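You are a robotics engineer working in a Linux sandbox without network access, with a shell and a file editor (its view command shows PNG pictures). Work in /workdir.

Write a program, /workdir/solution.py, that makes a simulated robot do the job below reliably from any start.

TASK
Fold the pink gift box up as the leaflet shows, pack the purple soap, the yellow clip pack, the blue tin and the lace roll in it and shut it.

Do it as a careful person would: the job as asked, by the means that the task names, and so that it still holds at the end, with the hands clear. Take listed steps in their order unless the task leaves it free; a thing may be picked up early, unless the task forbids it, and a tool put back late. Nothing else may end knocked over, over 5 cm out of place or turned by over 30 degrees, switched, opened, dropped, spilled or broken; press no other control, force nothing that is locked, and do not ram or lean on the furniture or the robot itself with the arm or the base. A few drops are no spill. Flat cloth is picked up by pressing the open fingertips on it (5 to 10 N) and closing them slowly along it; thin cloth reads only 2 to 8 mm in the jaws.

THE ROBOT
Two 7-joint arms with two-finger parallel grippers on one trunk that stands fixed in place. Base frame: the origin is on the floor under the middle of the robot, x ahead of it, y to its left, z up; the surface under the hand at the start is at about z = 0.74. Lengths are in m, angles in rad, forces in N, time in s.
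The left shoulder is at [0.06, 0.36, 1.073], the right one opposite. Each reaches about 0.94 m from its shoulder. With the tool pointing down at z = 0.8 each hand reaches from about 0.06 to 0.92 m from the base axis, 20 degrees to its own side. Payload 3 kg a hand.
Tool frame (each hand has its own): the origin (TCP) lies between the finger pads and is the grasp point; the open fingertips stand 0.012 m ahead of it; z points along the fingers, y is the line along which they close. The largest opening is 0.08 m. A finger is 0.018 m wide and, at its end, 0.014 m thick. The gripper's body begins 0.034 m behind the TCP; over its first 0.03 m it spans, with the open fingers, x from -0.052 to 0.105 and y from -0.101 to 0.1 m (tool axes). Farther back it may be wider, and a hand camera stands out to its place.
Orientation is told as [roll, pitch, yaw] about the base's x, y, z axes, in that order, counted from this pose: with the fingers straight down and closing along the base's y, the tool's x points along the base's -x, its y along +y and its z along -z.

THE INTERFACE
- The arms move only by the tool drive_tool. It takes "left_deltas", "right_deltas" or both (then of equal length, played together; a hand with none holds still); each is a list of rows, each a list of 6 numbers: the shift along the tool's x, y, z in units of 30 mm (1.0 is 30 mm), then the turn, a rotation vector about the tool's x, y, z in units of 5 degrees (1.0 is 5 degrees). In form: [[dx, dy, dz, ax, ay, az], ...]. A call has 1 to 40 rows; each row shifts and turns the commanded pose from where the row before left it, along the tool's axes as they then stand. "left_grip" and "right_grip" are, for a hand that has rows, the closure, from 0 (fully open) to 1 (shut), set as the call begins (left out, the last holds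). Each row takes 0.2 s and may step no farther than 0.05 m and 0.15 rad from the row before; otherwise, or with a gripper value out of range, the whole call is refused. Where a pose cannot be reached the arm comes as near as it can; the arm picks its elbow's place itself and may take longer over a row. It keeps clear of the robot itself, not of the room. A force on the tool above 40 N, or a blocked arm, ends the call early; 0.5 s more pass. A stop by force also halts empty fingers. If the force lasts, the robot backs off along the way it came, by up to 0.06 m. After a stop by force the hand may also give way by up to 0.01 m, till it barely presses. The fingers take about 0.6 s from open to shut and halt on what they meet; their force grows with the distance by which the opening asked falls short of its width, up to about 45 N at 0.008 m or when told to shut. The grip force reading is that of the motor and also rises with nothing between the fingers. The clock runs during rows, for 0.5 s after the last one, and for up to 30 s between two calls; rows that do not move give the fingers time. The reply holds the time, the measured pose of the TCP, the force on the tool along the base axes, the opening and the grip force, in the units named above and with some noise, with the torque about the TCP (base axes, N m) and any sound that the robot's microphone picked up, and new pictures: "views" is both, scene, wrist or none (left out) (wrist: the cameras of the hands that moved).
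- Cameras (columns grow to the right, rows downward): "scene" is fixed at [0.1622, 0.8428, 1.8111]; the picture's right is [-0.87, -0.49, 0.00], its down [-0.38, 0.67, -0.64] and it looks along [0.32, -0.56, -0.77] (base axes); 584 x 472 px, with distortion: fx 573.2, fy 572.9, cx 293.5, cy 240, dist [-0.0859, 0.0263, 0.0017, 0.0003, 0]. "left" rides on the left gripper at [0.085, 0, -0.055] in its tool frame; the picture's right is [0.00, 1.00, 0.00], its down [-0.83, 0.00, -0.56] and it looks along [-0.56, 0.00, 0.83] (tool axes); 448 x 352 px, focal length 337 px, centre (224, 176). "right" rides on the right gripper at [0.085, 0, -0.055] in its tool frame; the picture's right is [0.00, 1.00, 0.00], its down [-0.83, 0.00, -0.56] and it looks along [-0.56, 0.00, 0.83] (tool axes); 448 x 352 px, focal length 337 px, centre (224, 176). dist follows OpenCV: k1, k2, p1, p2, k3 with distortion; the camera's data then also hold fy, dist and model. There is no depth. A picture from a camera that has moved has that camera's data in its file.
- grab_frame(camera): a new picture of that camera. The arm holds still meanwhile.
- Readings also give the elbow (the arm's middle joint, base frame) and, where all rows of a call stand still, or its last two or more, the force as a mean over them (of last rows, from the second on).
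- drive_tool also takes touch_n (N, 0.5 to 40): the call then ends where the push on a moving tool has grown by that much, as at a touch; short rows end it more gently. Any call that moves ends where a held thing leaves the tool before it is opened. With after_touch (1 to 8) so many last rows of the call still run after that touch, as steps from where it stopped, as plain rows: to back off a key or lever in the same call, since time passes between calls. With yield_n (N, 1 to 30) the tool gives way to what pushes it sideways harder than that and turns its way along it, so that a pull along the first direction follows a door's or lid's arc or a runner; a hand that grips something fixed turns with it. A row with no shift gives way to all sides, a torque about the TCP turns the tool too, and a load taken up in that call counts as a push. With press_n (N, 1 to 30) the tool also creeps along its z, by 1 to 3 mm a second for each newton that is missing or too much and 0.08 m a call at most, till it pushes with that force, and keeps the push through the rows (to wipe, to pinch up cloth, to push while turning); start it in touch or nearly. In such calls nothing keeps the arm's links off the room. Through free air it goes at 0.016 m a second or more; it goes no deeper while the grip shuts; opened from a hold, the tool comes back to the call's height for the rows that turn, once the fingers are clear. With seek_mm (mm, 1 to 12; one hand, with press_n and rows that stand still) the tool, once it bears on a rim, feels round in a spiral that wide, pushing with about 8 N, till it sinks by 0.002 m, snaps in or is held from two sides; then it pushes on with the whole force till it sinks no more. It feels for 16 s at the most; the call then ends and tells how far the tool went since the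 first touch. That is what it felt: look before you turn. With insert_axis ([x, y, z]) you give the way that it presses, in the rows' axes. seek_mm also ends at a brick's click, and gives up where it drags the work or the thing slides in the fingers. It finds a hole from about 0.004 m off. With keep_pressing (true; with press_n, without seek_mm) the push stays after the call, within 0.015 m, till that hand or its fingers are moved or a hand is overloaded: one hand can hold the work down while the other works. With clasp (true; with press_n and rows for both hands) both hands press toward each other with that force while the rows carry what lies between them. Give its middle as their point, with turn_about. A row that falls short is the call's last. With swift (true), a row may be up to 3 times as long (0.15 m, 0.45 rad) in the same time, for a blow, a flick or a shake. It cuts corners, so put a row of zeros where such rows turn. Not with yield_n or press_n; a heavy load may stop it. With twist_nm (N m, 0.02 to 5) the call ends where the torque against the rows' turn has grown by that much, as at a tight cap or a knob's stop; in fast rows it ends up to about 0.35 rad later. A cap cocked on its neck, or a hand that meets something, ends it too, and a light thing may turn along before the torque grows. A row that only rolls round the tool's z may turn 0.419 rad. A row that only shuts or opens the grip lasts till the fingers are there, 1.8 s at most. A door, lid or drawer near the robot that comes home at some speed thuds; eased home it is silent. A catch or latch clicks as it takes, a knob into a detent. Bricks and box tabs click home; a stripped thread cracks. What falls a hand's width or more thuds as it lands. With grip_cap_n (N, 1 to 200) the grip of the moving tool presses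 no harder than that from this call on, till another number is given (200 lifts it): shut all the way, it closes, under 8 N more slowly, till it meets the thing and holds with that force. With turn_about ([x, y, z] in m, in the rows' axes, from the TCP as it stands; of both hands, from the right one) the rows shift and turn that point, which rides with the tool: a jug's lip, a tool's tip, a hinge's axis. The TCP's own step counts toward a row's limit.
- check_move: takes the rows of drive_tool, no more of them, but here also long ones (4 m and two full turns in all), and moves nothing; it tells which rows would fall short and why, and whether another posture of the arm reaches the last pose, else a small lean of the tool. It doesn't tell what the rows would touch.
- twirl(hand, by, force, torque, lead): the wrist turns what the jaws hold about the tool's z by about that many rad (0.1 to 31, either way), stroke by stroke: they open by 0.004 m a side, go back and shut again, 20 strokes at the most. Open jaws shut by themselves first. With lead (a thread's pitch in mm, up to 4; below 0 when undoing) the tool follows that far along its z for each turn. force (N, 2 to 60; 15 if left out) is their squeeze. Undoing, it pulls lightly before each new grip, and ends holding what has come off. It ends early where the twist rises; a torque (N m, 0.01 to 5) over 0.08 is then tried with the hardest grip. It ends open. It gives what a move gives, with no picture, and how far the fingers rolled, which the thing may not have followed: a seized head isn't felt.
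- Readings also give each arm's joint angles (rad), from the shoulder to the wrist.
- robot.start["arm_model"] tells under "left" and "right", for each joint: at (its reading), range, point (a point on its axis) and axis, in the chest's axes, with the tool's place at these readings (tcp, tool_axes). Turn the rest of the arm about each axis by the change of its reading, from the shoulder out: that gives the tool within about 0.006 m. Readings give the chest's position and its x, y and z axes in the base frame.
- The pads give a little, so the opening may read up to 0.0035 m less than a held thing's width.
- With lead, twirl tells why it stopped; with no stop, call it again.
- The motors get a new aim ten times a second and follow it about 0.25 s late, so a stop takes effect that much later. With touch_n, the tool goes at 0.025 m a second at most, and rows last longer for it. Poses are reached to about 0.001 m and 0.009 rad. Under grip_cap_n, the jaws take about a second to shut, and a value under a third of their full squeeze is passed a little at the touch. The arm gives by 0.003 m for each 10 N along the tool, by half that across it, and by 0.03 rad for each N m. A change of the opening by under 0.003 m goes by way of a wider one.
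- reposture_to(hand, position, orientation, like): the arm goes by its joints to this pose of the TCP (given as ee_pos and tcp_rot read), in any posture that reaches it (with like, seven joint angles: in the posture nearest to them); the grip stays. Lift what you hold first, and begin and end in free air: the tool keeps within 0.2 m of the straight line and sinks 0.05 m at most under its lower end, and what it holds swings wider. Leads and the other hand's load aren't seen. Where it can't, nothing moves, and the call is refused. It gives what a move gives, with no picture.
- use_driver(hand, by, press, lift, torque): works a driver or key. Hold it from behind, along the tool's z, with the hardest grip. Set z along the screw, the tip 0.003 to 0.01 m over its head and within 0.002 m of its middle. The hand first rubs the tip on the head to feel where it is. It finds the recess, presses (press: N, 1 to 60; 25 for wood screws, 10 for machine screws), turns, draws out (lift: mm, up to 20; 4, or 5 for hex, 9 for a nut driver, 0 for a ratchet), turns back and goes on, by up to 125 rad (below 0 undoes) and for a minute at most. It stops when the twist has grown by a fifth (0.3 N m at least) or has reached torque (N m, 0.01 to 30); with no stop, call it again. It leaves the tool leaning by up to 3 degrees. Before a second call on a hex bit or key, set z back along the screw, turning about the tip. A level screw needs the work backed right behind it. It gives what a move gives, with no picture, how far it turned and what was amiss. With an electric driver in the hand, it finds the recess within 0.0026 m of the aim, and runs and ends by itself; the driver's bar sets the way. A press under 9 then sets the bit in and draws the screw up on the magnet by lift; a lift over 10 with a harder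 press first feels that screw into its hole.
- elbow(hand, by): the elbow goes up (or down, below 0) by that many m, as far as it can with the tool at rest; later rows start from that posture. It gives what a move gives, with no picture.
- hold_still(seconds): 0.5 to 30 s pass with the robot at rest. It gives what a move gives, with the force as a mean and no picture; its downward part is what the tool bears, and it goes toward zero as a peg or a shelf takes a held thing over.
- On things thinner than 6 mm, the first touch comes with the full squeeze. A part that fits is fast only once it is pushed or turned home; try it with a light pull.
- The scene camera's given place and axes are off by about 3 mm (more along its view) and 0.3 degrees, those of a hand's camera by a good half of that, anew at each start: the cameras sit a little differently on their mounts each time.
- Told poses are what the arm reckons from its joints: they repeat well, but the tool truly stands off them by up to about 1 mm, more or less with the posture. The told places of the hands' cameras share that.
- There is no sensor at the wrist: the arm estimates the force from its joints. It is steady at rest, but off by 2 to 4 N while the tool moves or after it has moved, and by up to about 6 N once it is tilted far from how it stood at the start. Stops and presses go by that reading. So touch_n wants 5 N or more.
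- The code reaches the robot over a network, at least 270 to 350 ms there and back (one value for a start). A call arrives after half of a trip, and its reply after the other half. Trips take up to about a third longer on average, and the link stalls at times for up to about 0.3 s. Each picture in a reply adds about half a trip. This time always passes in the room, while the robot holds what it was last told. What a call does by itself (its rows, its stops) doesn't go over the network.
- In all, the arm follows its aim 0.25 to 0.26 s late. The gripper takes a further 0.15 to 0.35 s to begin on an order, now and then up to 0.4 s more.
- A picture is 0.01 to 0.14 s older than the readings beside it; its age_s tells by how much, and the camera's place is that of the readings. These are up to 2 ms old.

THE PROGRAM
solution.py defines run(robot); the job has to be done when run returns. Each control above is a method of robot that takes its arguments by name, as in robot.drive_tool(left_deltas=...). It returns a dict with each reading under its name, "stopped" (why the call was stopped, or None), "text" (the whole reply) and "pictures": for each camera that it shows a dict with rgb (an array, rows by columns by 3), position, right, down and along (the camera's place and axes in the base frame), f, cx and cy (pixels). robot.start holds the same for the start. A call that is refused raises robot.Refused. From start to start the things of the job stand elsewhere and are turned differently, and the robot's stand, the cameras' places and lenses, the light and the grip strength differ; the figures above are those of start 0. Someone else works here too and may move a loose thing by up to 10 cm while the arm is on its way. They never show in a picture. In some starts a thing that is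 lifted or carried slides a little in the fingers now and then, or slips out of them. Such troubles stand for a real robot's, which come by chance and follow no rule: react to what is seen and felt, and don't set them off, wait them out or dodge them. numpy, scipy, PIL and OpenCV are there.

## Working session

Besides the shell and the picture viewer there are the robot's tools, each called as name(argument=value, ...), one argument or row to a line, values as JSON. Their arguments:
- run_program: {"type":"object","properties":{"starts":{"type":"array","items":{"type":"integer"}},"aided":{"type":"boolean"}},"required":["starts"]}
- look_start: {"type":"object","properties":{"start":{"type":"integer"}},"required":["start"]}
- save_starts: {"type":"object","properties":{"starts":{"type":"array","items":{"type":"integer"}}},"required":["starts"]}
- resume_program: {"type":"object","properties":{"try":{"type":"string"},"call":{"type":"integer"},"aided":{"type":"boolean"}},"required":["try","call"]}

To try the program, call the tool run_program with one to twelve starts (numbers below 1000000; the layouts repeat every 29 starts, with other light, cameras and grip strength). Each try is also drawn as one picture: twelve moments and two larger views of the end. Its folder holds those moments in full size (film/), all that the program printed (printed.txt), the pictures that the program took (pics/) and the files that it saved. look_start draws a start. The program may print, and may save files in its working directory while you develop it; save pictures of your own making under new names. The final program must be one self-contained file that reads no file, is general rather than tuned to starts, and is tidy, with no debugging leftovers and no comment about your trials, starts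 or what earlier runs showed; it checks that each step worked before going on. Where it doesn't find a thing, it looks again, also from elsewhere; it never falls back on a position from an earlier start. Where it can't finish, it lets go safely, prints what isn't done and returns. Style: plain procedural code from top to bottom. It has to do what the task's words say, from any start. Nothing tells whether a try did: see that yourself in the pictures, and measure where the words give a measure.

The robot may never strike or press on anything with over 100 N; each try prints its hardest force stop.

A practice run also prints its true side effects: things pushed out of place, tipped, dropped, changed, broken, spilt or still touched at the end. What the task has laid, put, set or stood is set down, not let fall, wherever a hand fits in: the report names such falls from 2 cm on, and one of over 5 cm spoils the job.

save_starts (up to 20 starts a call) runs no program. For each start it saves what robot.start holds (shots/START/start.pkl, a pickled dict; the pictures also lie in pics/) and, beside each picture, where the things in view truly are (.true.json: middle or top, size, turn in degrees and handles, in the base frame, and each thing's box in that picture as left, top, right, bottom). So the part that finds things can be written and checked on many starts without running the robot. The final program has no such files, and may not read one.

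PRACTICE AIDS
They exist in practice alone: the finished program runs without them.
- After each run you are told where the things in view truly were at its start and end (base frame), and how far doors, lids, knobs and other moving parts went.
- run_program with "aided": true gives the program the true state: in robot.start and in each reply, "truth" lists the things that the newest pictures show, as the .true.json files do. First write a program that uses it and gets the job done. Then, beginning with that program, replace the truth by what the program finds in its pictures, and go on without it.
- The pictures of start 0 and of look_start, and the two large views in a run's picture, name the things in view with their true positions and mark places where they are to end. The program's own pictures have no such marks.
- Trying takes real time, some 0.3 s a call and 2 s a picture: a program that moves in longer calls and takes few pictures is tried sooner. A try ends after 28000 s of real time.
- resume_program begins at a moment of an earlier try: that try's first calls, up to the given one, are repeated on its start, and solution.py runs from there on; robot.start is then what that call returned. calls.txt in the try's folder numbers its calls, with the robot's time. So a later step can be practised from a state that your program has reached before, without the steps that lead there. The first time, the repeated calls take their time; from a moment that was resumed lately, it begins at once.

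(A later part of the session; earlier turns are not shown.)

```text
   box v58 c300 t=915 at[470,116,-60] mm=0.000 err[0.2,-0.2,-0.2] WT=39/80 IW=72/99 RFE=84/90
shut (call 301, real 923)
  carry [ 538.  200. -130.]
  look v61 c311 t=945 at[539,200,-130] mm=0.000 err[0.6,0.3,0.1] FW=94/90 WT=43/80 IW=73/99 BW=37 L=-2/0 LF=102/103 RW=51/52 LW=51
lid: an arm fell short
  look v63 c318 t=963 at[539,200,-130] mm=0.000 err[0.6,0.2,0.1] WT=42/80 IW=73/99 BW=36 L=-1/0 LF=102/103 RW=50/52 LW=51
  carry [514.  80. -60.]
  look v65 c328 t=989 at[514,79,-60] mm=0.000 err[-0.1,0.5,0.2] WT=43/80 BW=35 L=-0/0 LF=103/103 RFE=84/90 RW=53/52 LW=50/50
  look v67 c349 t=1064 at[470,61,-63] mm=0.000 err[0.4,0.1,-0.4] WT=44/80 BW=91/90 L=66/67 LF=104/103 RW=90/88 LW=89/88
  look v69 c360 t=1104 at[471,62,-63] mm=0.000 err[0.3,0.3,-0.3] WT=44/80 IW=75/98 BW=88/89 L=94/93 LF=104 RW=88/88 LW=88/88
The box is folded, packed and shut.

start 15: the program ran to its end; ended at 1205 s after 396 calls; force stops 2, the hardest at 40 N; side effects: none; picture: runs/076_start15/film.png
truly, at the start (base frame, m): pink gift box middle [0.602, 0.225, 0.741], turned -49.0 degrees; purple soap middle [0.64, 0.004, 0.757], turned -61.0 degrees; pink gift box inside top [0.603, 0.226, 0.743], turned -49.0 degrees; yellow clip pack middle [0.681, -0.07, 0.756], turned -61.0 degrees; blue tin middle [0.601, -0.114, 0.757], turned -61.0 degrees; lace roll middle [0.561, -0.04, 0.757], turned -61.0 degrees; board of goods middle [0.623, -0.054, 0.744], turned -61.0 degrees; pink gift box left back ear middle [0.594, 0.372, 0.741], turned to 0.0 degrees (shut 90.0, open 0.0); pink gift box left side middle [0.525, 0.313, 0.741], turned to 0.0 degrees (shut 90.0, open 0.0); pink gift box back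 wall middle [0.671, 0.285, 0.741], turned to -0.0 degrees (shut 90.0, open 0.0); pink gift box left lid wing middle [0.669, 0.422, 0.741], turned to 0.0 degrees (shut 90.0, open 0.0); pink gift box lid middle [0.735, 0.341, 0.741], turned to -0.0 degrees (shut 90.0, open 0.0); pink gift box left front ear middle [0.456, 0.252, 0.741], turned to -0.0 degrees (shut 90.0, open 0.0); pink gift box front wall middle [0.533, 0.165, 0.741], turned to -0.0 degrees (shut 90.0, open 0.0); pink gift box right back ear middle [0.746, 0.197, 0.741], turned to 0.0 degrees (shut 90.0, open 0.0); pink gift box wall top middle [0.512, 0.147, 0.741], turned to -0.0 degrees (shut 90.0, open 0.0)
truly, at the end (base frame, m): pink gift box left back ear middle [0.532, 0.205, 0.766], turned to 89.5 degrees (shut 90.0, open 0.0); pink gift box right front ear middle [0.483, 0.033, 0.766], turned to 89.6 degrees (shut 90.0, open 0.0); pink gift box left lid wing middle [0.469, 0.197, 0.77], turned to 87.8 degrees (shut 90.0, open 0.0); pink gift box left side middle [0.464, 0.198, 0.766], turned to 89.7 degrees (shut 90.0, open 0.0); pink gift box right lid wing middle [0.554, 0.044, 0.77], turned to 87.8 degrees (shut 90.0, open 0.0); pink gift box right side middle [0.553, 0.038, 0.766], turned to 89.6 degrees (shut 90.0, open 0.0); pink gift box wall top middle [0.453, 0.088, 0.791], turned to 82.4 degrees (shut 90.0, open 0.0); pink gift box lid middle [0.514, 0.121, 0.788], turned to 93.9 degrees (shut 90.0, open 0.0); pink gift box back wall middle [0.567, 0.151, 0.766], turned to 88.4 degrees (shut 90.0, open 0.0); pink gift box inner wall middle [0.456, 0.089, 0.767], turned to 96.7 degrees (shut 90.0, open 0.0); pink gift box front wall middle [0.45, 0.086, 0.766], turned to 89.5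 degrees (shut 90.0, open 0.0); board of goods middle [0.623, -0.054, 0.744], turned -61.0 degrees; pink gift box lid flap middle [0.463, 0.093, 0.766], turned to 97.6 degrees (shut 90.0, open 0.0)
truly, parts that move: pink gift box left back ear turns from 90 (shut) to 0 (open) degrees: 0 at the start, 0 to 149.4 on the way, 89.5 at the end; pink gift box left side turns from 90 (shut) to 0 (open) degrees: 0 at the start, 0 to 132.2 on the way, 89.7 at the end; pink gift box back wall turns from 90 (shut) to 0 (open) degrees: -0 at the start, -0.6 to 90.5 on the way, 88.4 at the end; pink gift box left lid wing turns from 90 (shut) to 0 (open) degrees: 0 at the start, 0 to 93.1 on the way, 87.8 at the end; pink gift box lid turns from 90 (shut) to 0 (open) degrees: -0 at the start, -0 to 93.9 on the way, 93.9 at the end; pink gift box left front ear turns from 90 (shut) to 0 (open) degrees: -0 at the start, -0 to 152.5 on the way, 89.6 at the end; pink gift box front wall turns from 90 (shut) to 0 (open) degrees: -0 at the start, -0 to 90.6 on the way, 89.5 at the end; pink gift box right back ear turns from 90 (shut) to 0 (open) degrees: 0 at the start, -4.4 to 149.6 on the way, 89.5 at the end
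5 at[408,103,-50] mm=0.000 err[-0.6,0.1,-0.1] WT=45/82 LW=0/0
  carry [408.  80. -50.]
  look v35 c206 t=622 at[407,81,-50] mm=0.000 err[0.1,0.9,0.0] WT=45/82 LW=-0/0
  look v37 c222 t=665 at[409,81,-50] mm=0.000 err[0.0,-0.0,0.3] WT=44/82 IW=101/97 LW=50/49
flap (call 222, real 726)
  look v39 c238 t=722 at[412,81,-49] mm=0.000 err[-0.4,0.9,0.3] WT=43/82 LF=103/103
back wall (call 238, real 782)
  carry [516. 160. -70.]
  look v41 c248 t=750 at[515,160,-70] mm=0.000 err[0.1,0.5,-0.2] WT=39/82 BW=-0
  look v43 c260 t=790 at[504,156,-71] mm=0.000 err[0.1,0.1,-0.0] BW=34
  carry [504. 200. -70.]
  look v45 c270 t=818 at[503,201,-70] mm=0.000 err[-0.5,0.8,-0.1] WT=34/82 BW=32
yellow clip pack (call 271, real 880)
  find v46 c272 L8 [680.4 -68.9 120.2] err[-0.6  1.1]
  find v49 c284 L3 in[33.6  5.2] y0 err[0.3 0.2]
   box v49 c284 t=860 at[504,201,-70] mm=0.000 err[-0.0,1.1,-0.1] WT=33/82
  find v51 c294 L3 in[59.   5.2] y0 err[1.1 0.8]
   box v51 c294 t=887 at[504,200,-70] mm=0.000 err[0.1,0.5,-0.0] WT=32/82
lace roll (call 294, real 937)
  find v52 c295 L8 [560.1 -39.3 127.7] err[-0.9  0.7]
  find v55 c307 L3 in[-31.7  25.8] y0 err[0.2 0.4]
   box v55 c307 t=928 at[504,201,-70] mm=0.000 err[-0.2,0.9,-0.1] WT=31/82
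  find v57 c317 L3 in[-56.1  27.1] y-0 err[ 0.5 -0.1]
   box v57 c317 t=954 at[504,201,-70] mm=0.000 err[0.1,0.9,-0.1] WT=30/82
blue tin (call 317, real 1000)
  find v58 c318 L8 [ 600.9 -113.1    6.2] err[-0.1  0.9]
  find v61 c330 L3 in[-29.6 -20.6] y-0 err[ 1.4 -0.4]
   box v61 c330 t=998 at[504,201,-70] mm=0.006 err[-0.2,0.8,-0.2] WT=65/82 IW=28/97 RFE=120/90 LW=14/50
  find v63 c340 L3 in[-55.  -19.5] y-0 err[1.9 0. ]
   box v63 c340 t=1025 at[504,201,-70] mm=0.006 err[-0.0,0.9,-0.2] WT=67/82 IW=29/97 RFE=120/90 LW=17/50
purple soap (call 340, real 1059)
  find v64 c341 L8 [639.7   4.4 118.2] err[-0.3  0.4]
  find v67 c353 L3 in[5.8 8.7] y-0 err[0.5 0.1]
   box v67 c353 t=1062 at[504,201,-70] mm=0.000 err[0.4,0.6,-0.1] WT=67/82 IW=28/97 L=12/6 RFE=120/90 RW=48/52
shut (call 354, real 1088)
  carry [540. 140. -60.]
  look v70 c364 t=1092 at[539,141,-60] mm=0.000 err[-0.7,0.7,0.1] WT=71/82 BW=32 L=6/6 LF=103/103 RFE=120/90 RW=52/52 LW=44/50
  look v72 c385 t=1165 at[507,118,-61] mm=0.000 err[-0.0,0.8,-0.1] WT=73/82 IW=33/97 BW=89 L=61/62 LF=103/103 RFE=120/90 RW=88/88 LW=89/88
  look v74 c396 t=1205 at[508,119,-61] mm=0.000 err[0.3,0.9,0.0] WT=75/82 IW=34/97 BW=88/88 L=94/94 LF=103 RFE=120/90 RW=88/88 LW=88/88
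The box is folded, packed and shut.

start 20: the program ran to its end; ended at 673 s after 219 calls; force stops 0; side effects: none; picture: runs/076_start20/film.png
truly, at the start (base frame, m): pink gift box middle [0.507, 0.323, 0.741], turned 51.0 degrees; purple soap middle [0.521, -0.179, 0.757], turned -161.0 degrees; pink gift box inside top [0.505, 0.324, 0.743], turned 51.0 degrees; yellow clip pack middle [0.442, -0.206, 0.756], turned -161.0 degrees; blue tin middle [0.412, -0.12, 0.757], turned -161.0 degrees; lace roll middle [0.492, -0.093, 0.757], turned -161.0 degrees; pink gift box left side middle [0.433, 0.233, 0.741], turned to 0.0 degrees (shut 90.0, open 0.0); board of goods middle [0.468, -0.152, 0.744], turned -161.0 degrees; pink gift box left front ear middle [0.505, 0.174, 0.741], turned to -0.0 degrees (shut 90.0, open 0.0); pink gift box left back ear middle [0.363, 0.29, 0.741], turned to 0.0 degrees (shut 90.0, open 0.0); pink gift box front wall middle [0.577, 0.265, 0.741], turned to -0.0 degrees (shut 90.0, open 0.0); pink gift box back wall middle [0.436, 0.38, 0.741], turned to -0.0 degrees (shut 90.0, open 0.0); pink gift box wall top middle [0.599, 0.247, 0.741], turned to -0.0 degrees (shut 90.0, open 0.0); pink gift box inner wall middle [0.62, 0.23, 0.741], turned to -0.0 degrees (shut 90.0, open 0.0); pink gift box left lid wing middle [0.301, 0.355, 0.741], turned to 0.0 degrees (shut 90.0, open 0.0); pink gift box lid middle [0.37, 0.435, 0.741], turned to -0.0 degrees (shut 90.0, open 0.0)
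truly, at the end (base frame, m): pink gift box middle [0.487, 0.137, 0.741], turned -50.0 degrees; purple soap middle [0.521, -0.179, 0.757], turned -161.0 degrees; pink gift box inside top [0.489, 0.138, 0.743], turned -50.0 degrees; yellow clip pack middle [0.442, -0.206, 0.756], turned -161.0 degrees; blue tin middle [0.412, -0.12, 0.757], turned -161.0 degrees; lace roll middle [0.492, -0.093, 0.757], turned -161.0 degrees; pink gift box right front ear middle [0.482, 0.045, 0.77], turned to 89.2 degrees (shut 90.0, open 0.0); pink gift box right side middle [0.549, 0.064, 0.766], turned to 81.8 degrees (shut 90.0, open 0.0); pink gift box left back ear middle [0.491, 0.232, 0.772], turned to 88.4 degrees (shut 90.0, open 0.0); pink gift box left lid wing middle [0.557, 0.334, 0.742], turned to 0.2 degrees (shut 90.0, open 0.0); pink gift box right back ear middle [0.58, 0.126, 0.77], turned to 88.6 degrees (shut 90.0, open 0.0); pink gift box left side middle [0.425, 0.211, 0.766], turned to 77.1 degrees (shut 90.0, open 0.0); pink gift box lid middle [0.623, 0.252, 0.742], turned to 0.0 degrees (shut 90.0, open 0.0); pink gift box front wall middle [0.418, 0.078, 0.742], turned to 0.1 degrees (shut 90.0, open 0.0); pink gift box wall top middle [0.397, 0.06, 0.742], turned to 9.3 degrees (shut 90.0, open 0.0); pink gift box inner wall middle [0.376, 0.042, 0.747], turned to 1.6 degrees (shut 90.0, open 0.0)
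truly, parts that move: pink gift box left side turns from 90 (shut) to 0 (open) degrees: 0 at the start, -0.1 to 131.1 on the way, 77.1 at the end; pink gift box left front ear turns from 90 (shut) to 0 (open) degrees: -0 at the start, -0 to 152.1 on the way, 89.7 at the end; pink gift box left back ear turns from 90 (shut) to 0 (open) degrees: 0 at the start, 0 to 150 on the way, 88.4 at the end; pink gift box front wall turns from 90 (shut) to 0 (open) degrees: -0 at the start, -0.2 to 8 on the way, 0.1 at the end; pink gift box back wall turns from 90 (shut) to 0 (open) degrees: -0 at the start, -0.6 to 0.3 on the way, 0 at the end; pink gift box wall top turns from 90 (shut) to 0 (open) degrees: -0 at the start, -0 to 25.9 on the way, 9.3 at the end; pink gift box inner wall turns from 90 (shut) to 0 (open) degrees: -0 at the start, -0 to 15.2 on the way, 1.6 at the end; pink gift box left lid wing turns from 90 (shut) to 0 (open) degrees: 0 at the start, 0 to 0.3 on the way, 0.2 at the end
survey (call 0, real 0)
  edge 246.0 v3 c3 t=15 at[507,322,51] mm=0.000 err[-0.4,-1.1,-0.3]
left side (call 3, real 14)
  look v5 c19 t=67 at[508,323,51] mm=0.000 err[-0.1,-0.3,0.3] LS=77/76
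right side (call 19, real 78)
  look v7 c35 t=118 at[508,325,51] mm=0.000 err[-0.6,-0.3,0.3] RS=81/81
right front ear (call 35, real 150)
  carry [486. 140. -50.]
  look v9 c45 t=146 at[485,139,-50] mm=0.000 err[-0.2,-0.3,0.2] RFE=-1/-1
  look v11 c57 t=186 at[488,136,-48] mm=0.000 err[0.0,-0.8,0.5] RFE=90/90
right back ear (call 57, real 227)
  carry [ 450.  180. -120.]
  look v13 c67 t=212 at[449,181,-120] mm=0.000 err[-0.6,-0.1,0.3] RBE=-1/-1
  look v15 c79 t=249 at[445,177,-122] mm=0.000 err[-0.4,-0.2,0.0] RBE=88/89
left front ear (call 79, real 304)
  carry [462. 100. -60.]
  look v17 c89 t=275 at[462,101,-60] mm=0.000 err[-0.7,-1.1,0.4] LFE=-0
  look v19 c101 t=311 at[462,101,-61] mm=0.000 err[-0.2,-0.7,0.3] LFE=91
left back ear (call 101, real 380)
  look v21 c113 t=347 at[456,99,-57] mm=0.000 err[-0.0,-0.9,0.5] LBE=88/89
front wall (call 113, real 428)
  carry [486. 140. -50.]
  look v23 c123 t=375 at[485,141,-50] mm=0.000 err[-0.5,-0.4,0.3] FW=-1/0 WT=1/-0 IW=1
  look v26 c155 t=474 at[486,139,-50] mm=0.000 err[-0.4,-0.6,0.4] FW=-0/0 WT=6/8 IW=6
  look v29 c187 t=574 at[486,137,-50] mm=0.000 err[-0.6,-1.1,0.5] FW=0/0 WT=7/10 IW=6/2
  look v32 c219 t=672 at[487,136,-50] mm=0.000 err[-0.0,-0.9,0.4] FW=0/0 WT=6/9 IW=6/2
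Stopped: the front wall did not lock. Not done: folding the box, packing the goods, shutting the lid.

start 22: the program ran to its end; ended at 731 s after 231 calls; force stops 0; side effects: none; picture: runs/076_start22/film.png
truly, at the start (base frame, m): pink gift box middle [0.644, 0.156, 0.741], turned -30.0 degrees; purple soap middle [0.64, -0.241, 0.757], turned 173.0 degrees; pink gift box inside top [0.644, 0.157, 0.743], turned -30.0 degrees; yellow clip pack middle [0.557, -0.231, 0.756], turned 173.0 degrees; blue tin middle [0.568, -0.141, 0.757], turned 173.0 degrees; lace roll middle [0.651, -0.151, 0.757], turned 173.0 degrees; pink gift box left side middle [0.543, 0.213, 0.741], turned to 0.0 degrees (shut 90.0, open 0.0); pink gift box left front ear middle [0.497, 0.132, 0.741], turned to -0.0 degrees (shut 90.0, open 0.0); board of goods middle [0.603, -0.193, 0.744], turned 173.0 degrees; pink gift box front wall middle [0.599, 0.076, 0.741], turned to -0.0 degrees (shut 90.0, open 0.0); pink gift box wall top middle [0.585, 0.052, 0.741], turned to -0.0 degrees (shut 90.0, open 0.0); pink gift box left back ear middle [0.587, 0.292, 0.741], turned to 0.0 degrees (shut 90.0, open 0.0); pink gift box inner wall middle [0.571, 0.028, 0.741], turned to -0.0 degrees (shut 90.0, open 0.0); pink gift box back wall middle [0.689, 0.235, 0.741], turned to -0.0 degrees (shut 90.0, open 0.0); pink gift box right side middle [0.745, 0.098, 0.741], turned to 0.0 degrees (shut 90.0, open 0.0); pink gift box right front ear middle [0.699, 0.018, 0.741], turned to -0.0 degrees (shut 90.0, open 0.0)
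truly, at the end (base frame, m): pink gift box middle [0.608, 0.185, 0.742], turned -131.0 degrees; purple soap middle [0.64, -0.241, 0.757], turned 173.0 degrees; pink gift box inside top [0.609, 0.184, 0.743], turned -131.0 degrees; yellow clip pack middle [0.557, -0.231, 0.756], turned 173.0 degrees; blue tin middle [0.568, -0.141, 0.757], turned 173.0 degrees; lace roll middle [0.651, -0.151, 0.757], turned 173.0 degrees; pink gift box left front ear middle [0.604, 0.279, 0.772], turned to 89.4 degrees (shut 90.0, open 0.0); pink gift box left side middle [0.671, 0.259, 0.766], turned to 77.5 degrees (shut 90.0, open 0.0); pink gift box right back ear middle [0.611, 0.092, 0.771], turned to 88.8 degrees (shut 90.0, open 0.0); pink gift box right lid wing middle [0.676, -0.012, 0.742], turned to 0.2 degrees (shut 90.0, open 0.0); pink gift box left back ear middle [0.702, 0.197, 0.771], turned to 87.9 degrees (shut 90.0, open 0.0); pink gift box right side middle [0.545, 0.113, 0.766], turned to 79.3 degrees (shut 90.0, open 0.0); pink gift box front wall middle [0.539, 0.245, 0.742], turned to 0.1 degrees (shut 90.0, open 0.0); pink gift box wall top middle [0.518, 0.263, 0.742], turned to 5.5 degrees (shut 90.0, open 0.0); pink gift box right front ear middle [0.515, 0.177, 0.771], turned to 86.6 degrees (shut 90.0, open 0.0); pink gift box inner wall middle [0.497, 0.281, 0.745], turned to 0.0 degrees (shut 90.0, open 0.0)
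truly, parts that move: pink gift box left side turns from 90 (shut) to 0 (open) degrees: 0 at the start, 0 to 131.6 on the way, 77.5 at the end; pink gift box left front ear turns from 90 (shut) to 0 (open) degrees: -0 at the start, -0 to 150.9 on the way, 89.4 at the end; pink gift box front wall turns from 90 (shut) to 0 (open) degrees: -0 at the start, -0 to 7.8 on the way, 0.1 at the end; pink gift box wall top turns from 90 (shut) to 0 (open) degrees: -0 at the start, -0.1 to 19.2 on the way, 5.5 at the end; pink gift box left back ear turns from 90 (shut) to 0 (open) degrees: 0 at the start, 0 to 149.4 on the way, 87.9 at the end; pink gift box inner wall turns from 90 (shut) to 0 (open) degrees: -0 at the start, -0.6 to 14.6 on the way, 0 at the end; pink gift box back wall turns from 90 (shut) to 0 (open) degrees: -0 at the start, -0.8 to 0.1 on the way, -0 at the end; pink gift box right side turns from 90 (shut) to 0 (open) degrees: 0 at the start, -0.1 to 134.5 on the way, 79.3 at the end
survey (call 0, real 0)
  edge 400.0 v3 c3 t=15 at[643,155,-30] mm=0.000 err[-0.6,-0.9,0.4]
left side (call 3, real 25)
  look v5 c19 t=68 at[646,156,-30] mm=0.000 err[-0.5,-0.4,-0.3] LS=0
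  look v7 c35 t=120 at[649,157,-31] mm=0.000 err[-0.0,-0.4,-0.3] LS=4
  look v9 c51 t=171 at[652,157,-32] mm=0.000 err[-0.8,-0.9,-0.2] LS=77/77
right side (call 51, real 205)
  carry [ 616.  120. -100.]
  look v11 c61 t=200 at[616,120,-100] mm=0.000 err[-0.8,-0.1,0.1] RS=0/0
  look v13 c77 t=249 at[618,119,-100] mm=0.000 err[0.2,-0.5,0.2] RS=79/79
right front ear (call 77, real 311)
  look v15 c89 t=287 at[619,118,-99] mm=0.000 err[-0.9,-0.4,-0.2] RFE=92/90
right back ear (call 89, real 357)
  look v17 c101 t=325 at[618,119,-100] mm=0.000 err[-0.1,-0.1,0.1] RBE=88/89
left front ear (call 101, real 398)
  look v19 c113 t=364 at[623,119,-103] mm=0.000 err[-0.6,0.2,0.1] LFE=89/87
left back ear (call 113, real 438)
  look v21 c125 t=402 at[622,118,-103] mm=0.000 err[-0.3,0.4,0.3] LBE=89/88
front wall (call 125, real 476)
  carry [ 604.  180. -130.]
  look v23 c135 t=430 at[605,179,-130] mm=0.000 err[-0.3,-0.2,0.0] FW=-0/0 WT=1/0 IW=0/-0
  look v26 c167 t=530 at[606,183,-130] mm=0.000 err[-0.1,0.6,-0.3] FW=0/0 WT=0/-0 IW=0/0
  look v29 c199 t=631 at[607,184,-130] mm=0.000 err[-0.1,-0.2,-0.4] FW=0/0 WT=1/2 IW=1/-0
  look v32 c231 t=731 at[608,186,-131] mm=0.000 err[-0.2,0.6,0.1] FW=0/0 WT=3/6 IW=3/0
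Stopped: the front wall did not lock. Not done: folding the box, packing the goods, shutting the lid.

start 26: the program ran to its end; ended at 205 s after 114 calls; force stops 0; side effects: none; picture: runs/076_start26/film.png
truly, at the start (base frame, m): pink gift box middle [0.519, 0.229, 0.741], turned -6.0 degrees; purple soap middle [0.554, -0.127, 0.757], turned -121.0 degrees; pink gift box inside top [0.519, 0.231, 0.743], turned -6.0 degrees; yellow clip pack middle [0.512, -0.199, 0.756], turned -121.0 degrees; blue tin middle [0.433, -0.153, 0.757], turned -121.0 degrees; lace roll middle [0.476, -0.08, 0.757], turned -121.0 degrees; pink gift box right back ear middle [0.644, 0.308, 0.741], turned to 0.0 degrees (shut 90.0, open 0.0); pink gift box back wall middle [0.528, 0.32, 0.741], turned to -0.0 degrees (shut 90.0, open 0.0); pink gift box right lid wing middle [0.642, 0.398, 0.741], turned to 0.0 degrees (shut 90.0, open 0.0); pink gift box lid middle [0.537, 0.406, 0.741], turned to -0.0 degrees (shut 90.0, open 0.0); board of goods middle [0.496, -0.141, 0.744], turned -121.0 degrees; pink gift box right side middle [0.635, 0.218, 0.741], turned to 0.0 degrees (shut 90.0, open 0.0); pink gift box lid flap middle [0.545, 0.487, 0.741], turned to 0.0 degrees (shut 90.0, open 0.0); pink gift box left lid wing middle [0.433, 0.419, 0.741], turned to 0.0 degrees (shut 90.0, open 0.0); pink gift box left back ear middle [0.413, 0.332, 0.741], turned to 0.0 degrees (shut 90.0, open 0.0); pink gift box left side middle [0.403, 0.241, 0.741], turned to 0.0 degrees (shut 90.0, open 0.0)
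truly, at the end (base frame, m): pink gift box middle [0.463, 0.141, 0.741], turned -100.0 degrees; purple soap middle [0.554, -0.127, 0.757], turned -121.0 degrees; pink gift box inside top [0.465, 0.141, 0.743], turned -100.0 degrees; yellow clip pack middle [0.512, -0.199, 0.756], turned -121.0 degrees; blue tin middle [0.433, -0.153, 0.757], turned -121.0 degrees; lace roll middle [0.476, -0.08, 0.757], turned -121.0 degrees; pink gift box left side middle [0.48, 0.236, 0.766], turned to 77.7 degrees (shut 90.0, open 0.0); pink gift box left front ear middle [0.389, 0.252, 0.765], turned to -0.0 degrees (shut 90.0, open 0.0); pink gift box left back ear middle [0.57, 0.22, 0.765], turned to -0.0 degrees (shut 90.0, open 0.0); pink gift box front wall middle [0.374, 0.157, 0.742], turned to 0.1 degrees (shut 90.0, open 0.0); pink gift box wall top middle [0.346, 0.162, 0.742], turned to -0.0 degrees (shut 90.0, open 0.0); pink gift box back wall middle [0.553, 0.125, 0.741], turned to 0.0 degrees (shut 90.0, open 0.0); pink gift box inner wall middle [0.319, 0.166, 0.742], turned to -0.0 degrees (shut 90.0, open 0.0); pink gift box left lid wing middle [0.659, 0.213, 0.742], turned to 0.0 degrees (shut 90.0, open 0.0); board of goods middle [0.496, -0.141, 0.744], turned -121.0 degrees; pink gift box lid middle [0.638, 0.11, 0.742], turned to 0.0 degrees (shut 90.0, open 0.0)
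truly, parts that move: pink gift box right back ear turns from 90 (shut) to 0 (open) degrees: 0 at the start, 0 to 0.1 on the way, 0.1 at the end; pink gift box back wall turns from 90 (shut) to 0 (open) degrees: -0 at the start, -0 to 0.1 on the way, 0 at the end; pink gift box right lid wing turns from 90 (shut) to 0 (open) degrees: 0 at the start, 0 to 0 on the way, 0 at the end; pink gift box lid turns from 90 (shut) to 0 (open) degrees: -0 at the start, -0.1 to -0 on the way, 0 at the end; pink gift box right side turns from 90 (shut) to 0 (open) degrees: 0 at the start, 0 to 0.1 on the way, 0.1 at the end; pink gift box lid flap turns from 90 (shut) to 0 (open) degrees: 0 at the start, 0 to 0 on the way, -0 at the end; pink gift box left lid wing turns from 90 (shut) to 0 (open) degrees: 0 at the start, 0 to 0 on the way, 0 at the end; pink gift box left back ear turns from 90 (shut) to 0 (open) degrees: 0 at the start, 0 to 0.1 on the way, -0 at the end
survey (call 0, real 0)
  edge 248.0 v3 c3 t=15 at[519,230,-6] mm=0.000 err[0.1,0.6,0.2]
left side (call 3, real 14)
  look v5 c19 t=71 at[520,229,-5] mm=0.000 err[-0.1,-0.2,0.5] LS=5
  look v7 c35 t=126 at[521,228,-5] mm=0.000 err[-0.7,0.2,-0.2] LS=78
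right side (call 35, real 138)
  carry [ 464.  140. -100.]
right side: an arm fell short
while letting go: an arm fell short
while letting go: an arm fell short
while letting go: an arm fell short
on the way to a look: an arm fell short
  look v9 c49 t=158 at[463,142,-100] mm=0.005 err[-0.2,0.5,-0.1] RS=-1/0
right side: an arm fell short
while letting go: an arm fell short
while letting go: an arm fell short
while letting go: an arm fell short
on the way to a look: an arm fell short
  look v10 c84 t=181 at[463,141,-100] mm=0.005 err[-0.1,0.4,-0.1] RS=-1/0
right side: an arm fell short
while letting go: an arm fell short
while letting go: an arm fell short
while letting go: an arm fell short
on the way to a look: an arm fell short
  look v11 c111 t=200 at[463,142,-100] mm=0.005 err[-0.0,0.9,-0.1] RS=-2/0
while letting go: an arm fell short
while letting go: an arm fell short
while letting go: an arm fell short
Stopped: the right side could not be folded. Not done: folding the box, packing the goods, shutting the lid.
```

```bash
cd /workdir; cut -c1-200 runs/076_start7/log.txt | sed -n '6,18p;22,30p;36,46p'; for s in 17 22 26; do echo == $s; cut -c1-150 runs/076_start$s/log.txt | sed -n '7,18p'; done
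```

```text
left side (call 3, real 15)
4 CHECK 0.8s 12 every row is in reach
7 t=26 l[-165.2   40.2   74.9] F[0 0 1] o5 r[ 58.  -26.9  78.7] F[-2 -1  1] o72
8 t=28 r[ 58.  -27.3  13.7] F[-1  0  1] o72
9 t=31 r[ 59.  -25.9   6.7] F[-4 -6 16] o72
10 t=33 l[-155.7   40.2    6.7] F[0 1 2] o5
11 t=36 l[-156.3   39.8    0.2] F[-1  0  7] o5
12 t=40 l[-146.7   40.5    0.5] F[-7  2  8] o5
13 t=46 l[-134.2   40.1   27.9] F[-2 -1  0] o5
14 t=48 l[-154.6   39.9    2.2] F[1 0 1] o5
15 t=55 l[-70.2  39.5  26.7] F[ 1 -1  2] o5
16 t=62 l[-70.6  40.   26. ] F[ 0 -1  0] o5 r[ 60.7 -25.    6.9] F[ 0  0 14] o72
17 t=64 l[-134.7   39.8   73. ] F[0 0 1] o5
20 CHECK 0.9s 12 every row is in reach
23 t=82 l[57.1 26.9 78.9] F[1 1 0] o72 r[-166.   -39.7   74.8] F[-2 -1  0] o3
24 t=84 l[57.3 27.7 13.2] F[1 1 0] o72
25 t=87 l[57.9 26.8  6.6] F[-1  3 19] o72
26 t=89 r[-157.   -40.     6.4] F[-2  0  1] o3
27 t=92 r[-156.2  -39.9    0.5] F[-1  0  5] o3
28 t=97 r[-147.9  -40.2    0.4] F[-8 -3  3] o3
29 t=102 r[-135.5  -39.9   27.7] F[-2  0  0] o3
30 t=105 r[-154.8  -40.1    3.1] F[-2  0  1] o3
  look v7 c35 t=127 at[583,208,0] mm=0.000 err[-0.8,-0.4,0.4] LS=1
36 CHECK 1.2s 12 every row is in reach
39 t=137 l[-166.8   39.9   75.5] F[1 1 0] o4 r[ 57.8 -27.3  78.3] F[-1  0  0] o72
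40 t=139 r[ 57.3 -26.8  12.8] F[-1  0  0] o72
41 t=142 r[ 58.7 -25.4   6.9] F[-4 -4 15] o72
42 t=144 l[-156.5   40.7    6.2] F[-1  0  1] o4
43 t=147 l[-156.4   40.6    0.6] F[1 1 0] o4 STOP stopped in row 10 (left hand): the force on the tool passed its limit at 40 N (the readings are from after the stop); the commanded pose is now the me
44 t=150 l[-156.6   40.3  189.3] F[1 1 0] o4 r[ 58.3 -45.  188.8] F[-1 -1  0] o72
45 t=156 l[  1.5 223.8 219.5] F[1 1 1] o80 r[  -1.1 -117.   219.5] F[-1  0  0] o80
  look v9 c45 t=156 at[584,208,0] mm=0.000 err[-0.4,0.5,0.4] LS=2
== 17
4 CHECK 1.0s 12 every row is in reach
7 t=25 l[57.8 26.7 78.8] F[ 1  0 -2] o72 r[-165.6  -39.8   74.8] F[-1 -3  1] o3
8 t=27 l[58.2 27.8 14. ] F[ 0 -1 -1] o72
9 t=30 l[58.2 27.   8.1] F[-5  3 20] o72
10 t=32 r[-156.9  -39.7    6.6] F[-2 -1  0] o3
11 t=35 r[-156.6  -39.4    0.5] F[-5 -1  4] o3
12 t=40 r[-147.6  -39.8    0.4] F[-10  -2   4] o3
13 t=45 r[-135.2  -40.1   27.7] F[-2 -1 -1] o3
14 t=48 r[-155.3  -39.6    2.5] F[-2  0  0] o3
15 t=54 r[-71.2 -39.7  27.1] F[-3 -2  2] o3
16 t=61 l[60.7 26.6  8. ] F[ 4  0 18] o72 r[-71.3 -39.7  27.1] F[-3 -2  1] o3
17 t=63 r[-134.6  -40.3   73.8] F[-1 -2 -1] o3
== 22
4 CHECK 3.0s 12 every row is in reach
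7 t=24 l[-166.    39.6   74.6] F[ 0  1 -1] o3 r[ 58.  -27.2  78.5] F[ 0  1 -1] o72
8 t=26 r[ 57.6 -26.8  13.8] F[-1  1  0] o72
9 t=29 r[ 58.3 -25.5   6.9] F[-1 -5 13] o72
10 t=31 l[-156.1   40.3    6.1] F[ 0  1 -1] o3
11 t=34 l[-156.3   40.1    0.1] F[-2  0  6] o3
12 t=38 l[-147.6   40.4    0. ] F[-11   0   8] o3
13 t=44 l[-134.7   39.7   26.8] F[ 1  0 -1] o3
14 t=46 l[-155.2   39.5    1.5] F[ 0  1 -1] o3
15 t=52 l[-70.8  39.9  26. ] F[0 0 1] o3
16 t=59 l[-70.8  39.9  26. ] F[1 0 0] o3 r[ 60.3 -24.5   6.8] F[ 4  0 13] o72
17 t=62 l[-134.9   39.4   73.1] F[0 0 0] o3
== 26
4 CHECK 1.5s 12 every row is in reach
7 t=26 l[57.8 27.4 78.4] F[ 2 -1 -2] o72 r[-166.1  -39.4   74.3] F[-2 -1 -2] o4
8 t=28 l[57.7 27.7 13.6] F[ 0 -1  0] o72
9 t=31 l[58.4 27.5  6.7] F[-3  2 19] o72
10 t=33 r[-156.9  -40.     5.3] F[-3  2  0] o4
11 t=36 r[-156.3  -39.6    0.4] F[-3 -2  4] o4
12 t=40 r[-148.3  -40.2    0.3] F[-8  0  6] o4
13 t=46 r[-135.   -40.1   27.5] F[-2  1 -1] o4
14 t=49 r[-155.3  -40.1    2. ] F[-2  0  0] o4
15 t=55 r[-71.4 -39.9  26.3] F[-1  2 -1] o4
16 t=62 l[60.4 27.5  6.8] F[ 2  1 18] o72 r[-71.5 -40.   26.1] F[-2  2 -1] o4
17 t=64 r[-135.1  -40.4   72.2] F[-2  1 -1] o4
```

```bash
cd /workdir && for s in 0 20 22 1; do echo == $s; sed -n '/^front wall (/,$p' runs/076_start$s/log.txt | grep -A12 -m1 ' o54$' | cut -c1-150; done; for s in 14 26; do echo == $s; sed -n '/^right side (/,$p' runs/076_start$s/log.txt | head -14 | cut -c1-330; done
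```

```text
== 0
109 t=344 l[-95.6  30.   90.1] F[1 1 1] o40 r[ -15.1 -226.4   89.4] F[-1 -2  1] o54
110 t=346 l[-95.4  30.3  29.6] F[0 0 1] o40
111 t=348 l[-91.4  30.   29.7] F[-1  2  2] o2/45
112 t=350 r[ -15.  -216.1    7.8] F[ 1 -1  1] o54
113 t=353 r[ -14.8 -216.1    2. ] F[ 2 -4  8] o54
114 t=358 r[ -14.9 -206.7    2.3] F[ 4 -9  7] o53
115 t=364 r[ -14.1 -191.    34.3] F[  4 -13   3] o53
116 t=368 r[  52.2 -220.8    6.6] F[ 0  0 -1] o54
117 t=373 r[ 52.3 -88.3  87.9] F[ 1 -1  0] o54
118 t=379 l[-91.6  30.4  30. ] F[-1  4  1] o2/45 r[ 52.  -88.2  87.7] F[ 2 -1  0] o54
119 t=383 r[  52.1 -186.    56.3] F[ 1 -1  1] o54
120 t=387 r[  51.5 -104.1   73.4] F[ 0 -1  0] o54
121 t=390 r[ 52.3 -87.   53.9] F[ 2 -1  0] o54
== 20
127 t=385 l[-96.   29.8  89.9] F[-1 -1  1] o40 r[ -15.5 -226.2   90.1] F[ 0  0 -1] o54
128 t=387 l[-96.4  30.   29.6] F[-1  0  1] o40
129 t=389 l[-91.5  30.   30.1] F[ 0 -1  1] o3/44
130 t=391 r[ -15.2 -215.8    8.2] F[ 0 -1  0] o54
131 t=394 r[ -15.5 -216.3    2.1] F[-1 -3  5] o54
132 t=398 r[ -14.4 -205.8    2.8] F[ 3 -9  6] o53
133 t=405 r[ -13.9 -190.2   35.6] F[  4 -10   2] o53
134 t=408 r[  51.9 -221.2    6.6] F[-1  0  1] o54
135 t=414 r[ 52.6 -88.7  88.3] F[-1  0  0] o54
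136 t=420 l[-91.4  30.   30.1] F[-1 -1  2] o3/44 r[ 52.6 -88.7  88.3] F[-1  1  0] o54
137 t=424 r[  52.1 -186.2   56.2] F[0 0 1] o54
138 t=428 r[  52.2 -104.2   75.1] F[ 0 -1  0] o54
139 t=431 r[ 52.  -87.4  55.1] F[-1 -1  1] o54
== 22
142 t=446 l[  15.5 -215.8    8. ] F[2 1 1] o54
143 t=449 l[  14.5 -216.     1.9] F[-1 -1  5] o54
144 t=454 l[  14.4 -205.9    2. ] F[ -1 -10   8] o53
145 t=460 l[  13.5 -190.5   35.4] F[ -2 -10   3] o53
146 t=464 l[ -52.2 -221.4    6.3] F[1 0 0] o54
147 t=469 l[-51.7 -88.1  88.1] F[1 0 0] o54
148 t=475 l[-51.9 -88.1  88.2] F[1 0 0] o54 r[91.6 30.  29.8] F[-1 -1  1] o3/37
149 t=479 l[ -52.5 -185.9   55.8] F[-1  0  0] o54
150 t=483 l[ -51.7 -104.9   74. ] F[ 0 -2  0] o54
151 t=486 l[-51.9 -87.8  55.2] F[0 0 0] o54
152 t=490 l[-52.  -87.8  55.4] F[0 0 0] o54 r[91.6 30.  29.8] F[-1 -1  2] o3/37
153 t=494 l[-52.1 -59.5  38.1] F[1 0 1] o54
154 t=496 l[-52.2 -54.6  38.3] F[0 0 1] o30
== 1
113 t=371 l[-94.8  30.2  89.8] F[0 3 1] o40 r[ -15.  -226.4   89.6] F[-1  2  1] o54
114 t=373 l[-95.4  31.1  30.4] F[1 2 0] o40
115 t=375 l[-91.2  30.4  29.9] F[1 1 1] o3/31
116 t=377 r[ -15.1 -216.     7.7] F[-2  1  0] o54
117 t=380 r[ -14.8 -216.3    2.1] F[ 0 -1  7] o54
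118 t=384 r[ -14.9 -207.4    2.1] F[ -1 -11   8] o53
119 t=391 r[ -13.9 -190.1   35.4] F[  0 -11   5] o53
120 t=395 r[  52.4 -221.5    7. ] F[-1  1  1] o54
121 t=400 r[ 52.6 -88.5  87.9] F[-2  1  2] o54
122 t=406 l[-91.2  30.2  30. ] F[2 1 0] o3/31 r[ 52.7 -88.5  88. ] F[-2  1  2] o54
123 t=410 r[  52.3 -186.5   56.3] F[-1  1  1] o54
124 t=414 r[  51.9 -104.3   74.4] F[-1  0  1] o54
125 t=418 r[ 52.2 -87.6  54.9] F[-1  1  2] o54
== 14
right side (call 19, real 86)
20 CHECK 1.5s 12 every row is in reach
  carry [518. 220. -80.]
23 t=79 l[-109.     0.1   88.4] F[ 1 -1  0] o40 r[-128.7 -406.8  260. ] F[-1  0  0] o80
24 t=81 l[-96.4  -0.3  27.7] F[ 0 -2  1] o40
25 t=84 l[-96.3   0.1  27.8] F[ 0 -1  0] o3/24
26 t=92 l[22.4 21.8 28.8] F[-1  0  0] o3/23
27 t=94 l[-96.3   0.3  28.7] F[ 0 -1  0] o30
28 t=95 l[-105.6   -0.8   73. ] F[1 0 0] o30 left hand out of reach, approached as far as the arm can: row 3 (row 3: joint 5, 6 at its end (1 is at the shoulder); short by 0.007 m and 0.0 rad)
29 t=96 l[-107.1   -2.2   79.6] F[1 0 0] o30 left hand out of reach, approached as far as the arm can: row 1 (row 1: joint 5, 6 at its end (1 is at the shoulder); short by 0.009 m and 0.0 rad)
30 t=97 l[-107.9   -2.9   85.5] F[ 0  0 -1] o30 left hand out of reach, approached as far as the arm can: row 1 (row 1: joint 5, 6 at its end (1 is at the shoulder); short by 0.009 m and 0.0 rad)
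31 t=98 l[-109.8   -4.3   91.7] F[0 0 0] o30 left hand out of reach, approached as far as the arm can: row 1 (row 1: joint 5, 6 at its end (1 is at the shoulder); short by 0.009 m and 0.0 rad)
32 t=100 l[-109.4   -5.5  101.2] F[ 0  0 -1] o80 r[ 339.4 -129.4  260.1] F[ 0 -1  0] o80 left hand out of reach, approached as far as the arm can: row 1 (row 1: joint 5, 6 at its end (1 is at the shoulder); short by 0.024 m and 0.017 rad)
33 t=102 l[-109.4   -5.5  101.1] F[0 0 0] o80 r[ 339.5 -129.5  260. ] F[ 0 -1  0] o80
== 26
right side (call 35, real 138)
36 CHECK 1.2s 12 every row is in reach
  carry [ 464.  140. -100.]
39 t=135 l[-110.3   -0.    88.6] F[ 0 -2  0] o40 r[ -28.9 -468.4  260. ] F[-1 -1 -1] o80
40 t=137 l[-96.8   0.8  27.8] F[ 1 -1 -1] o40
41 t=140 l[-97.    0.8  28. ] F[ 2 -1  0] o2/40
42 t=148 l[-40.4   4.9  28.1] F[1 1 2] o2/40
43 t=150 l[-98.    0.4  27.1] F[ 1  1 -1] o30
44 t=151 l[-103.2   -0.6   51.6] F[ 1  1 -2] o30 left hand out of reach, approached as far as the arm can: row 2 (row 2: joint 5, 6 at its end (1 is at the shoulder); short by 0.01 m and 0.0 rad)
45 t=152 l[-104.8   -1.9   58.7] F[ 1  2 -3] o30 left hand out of reach, approached as far as the arm can: row 1 (row 1: joint 5, 6 at its end (1 is at the shoulder); short by 0.008 m and 0.0 rad)
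46 t=153 l[-106.1   -3.    64.2] F[ 0  1 -2] o30 left hand out of reach, approached as far as the arm can: row 1 (row 1: joint 5, 6 at its end (1 is at the shoulder); short by 0.009 m and 0.0 rad)
47 t=154 l[-107.5   -4.5   70.9] F[ 1  2 -1] o30 left hand out of reach, approached as far as the arm can: row 1 (row 1: joint 5, 6 at its end (1 is at the shoulder); short by 0.009 m and 0.0 rad)
48 t=156 l[-107.1   -5.    79.5] F[ 0  0 -1] o80 r[372.3  51.4 260. ] F[ 0 -1 -2] o80 left hand out of reach, approached as far as the arm can: row 1 (row 1: joint 5, 6 at its end (1 is at the shoulder); short by 0.031 m and 0.017 rad)
49 t=158 l[-107.1   -5.1   79.5] F[ 0  1 -1] o80 r[372.3  51.4 260. ] F[ 0 -1 -2] o80
```

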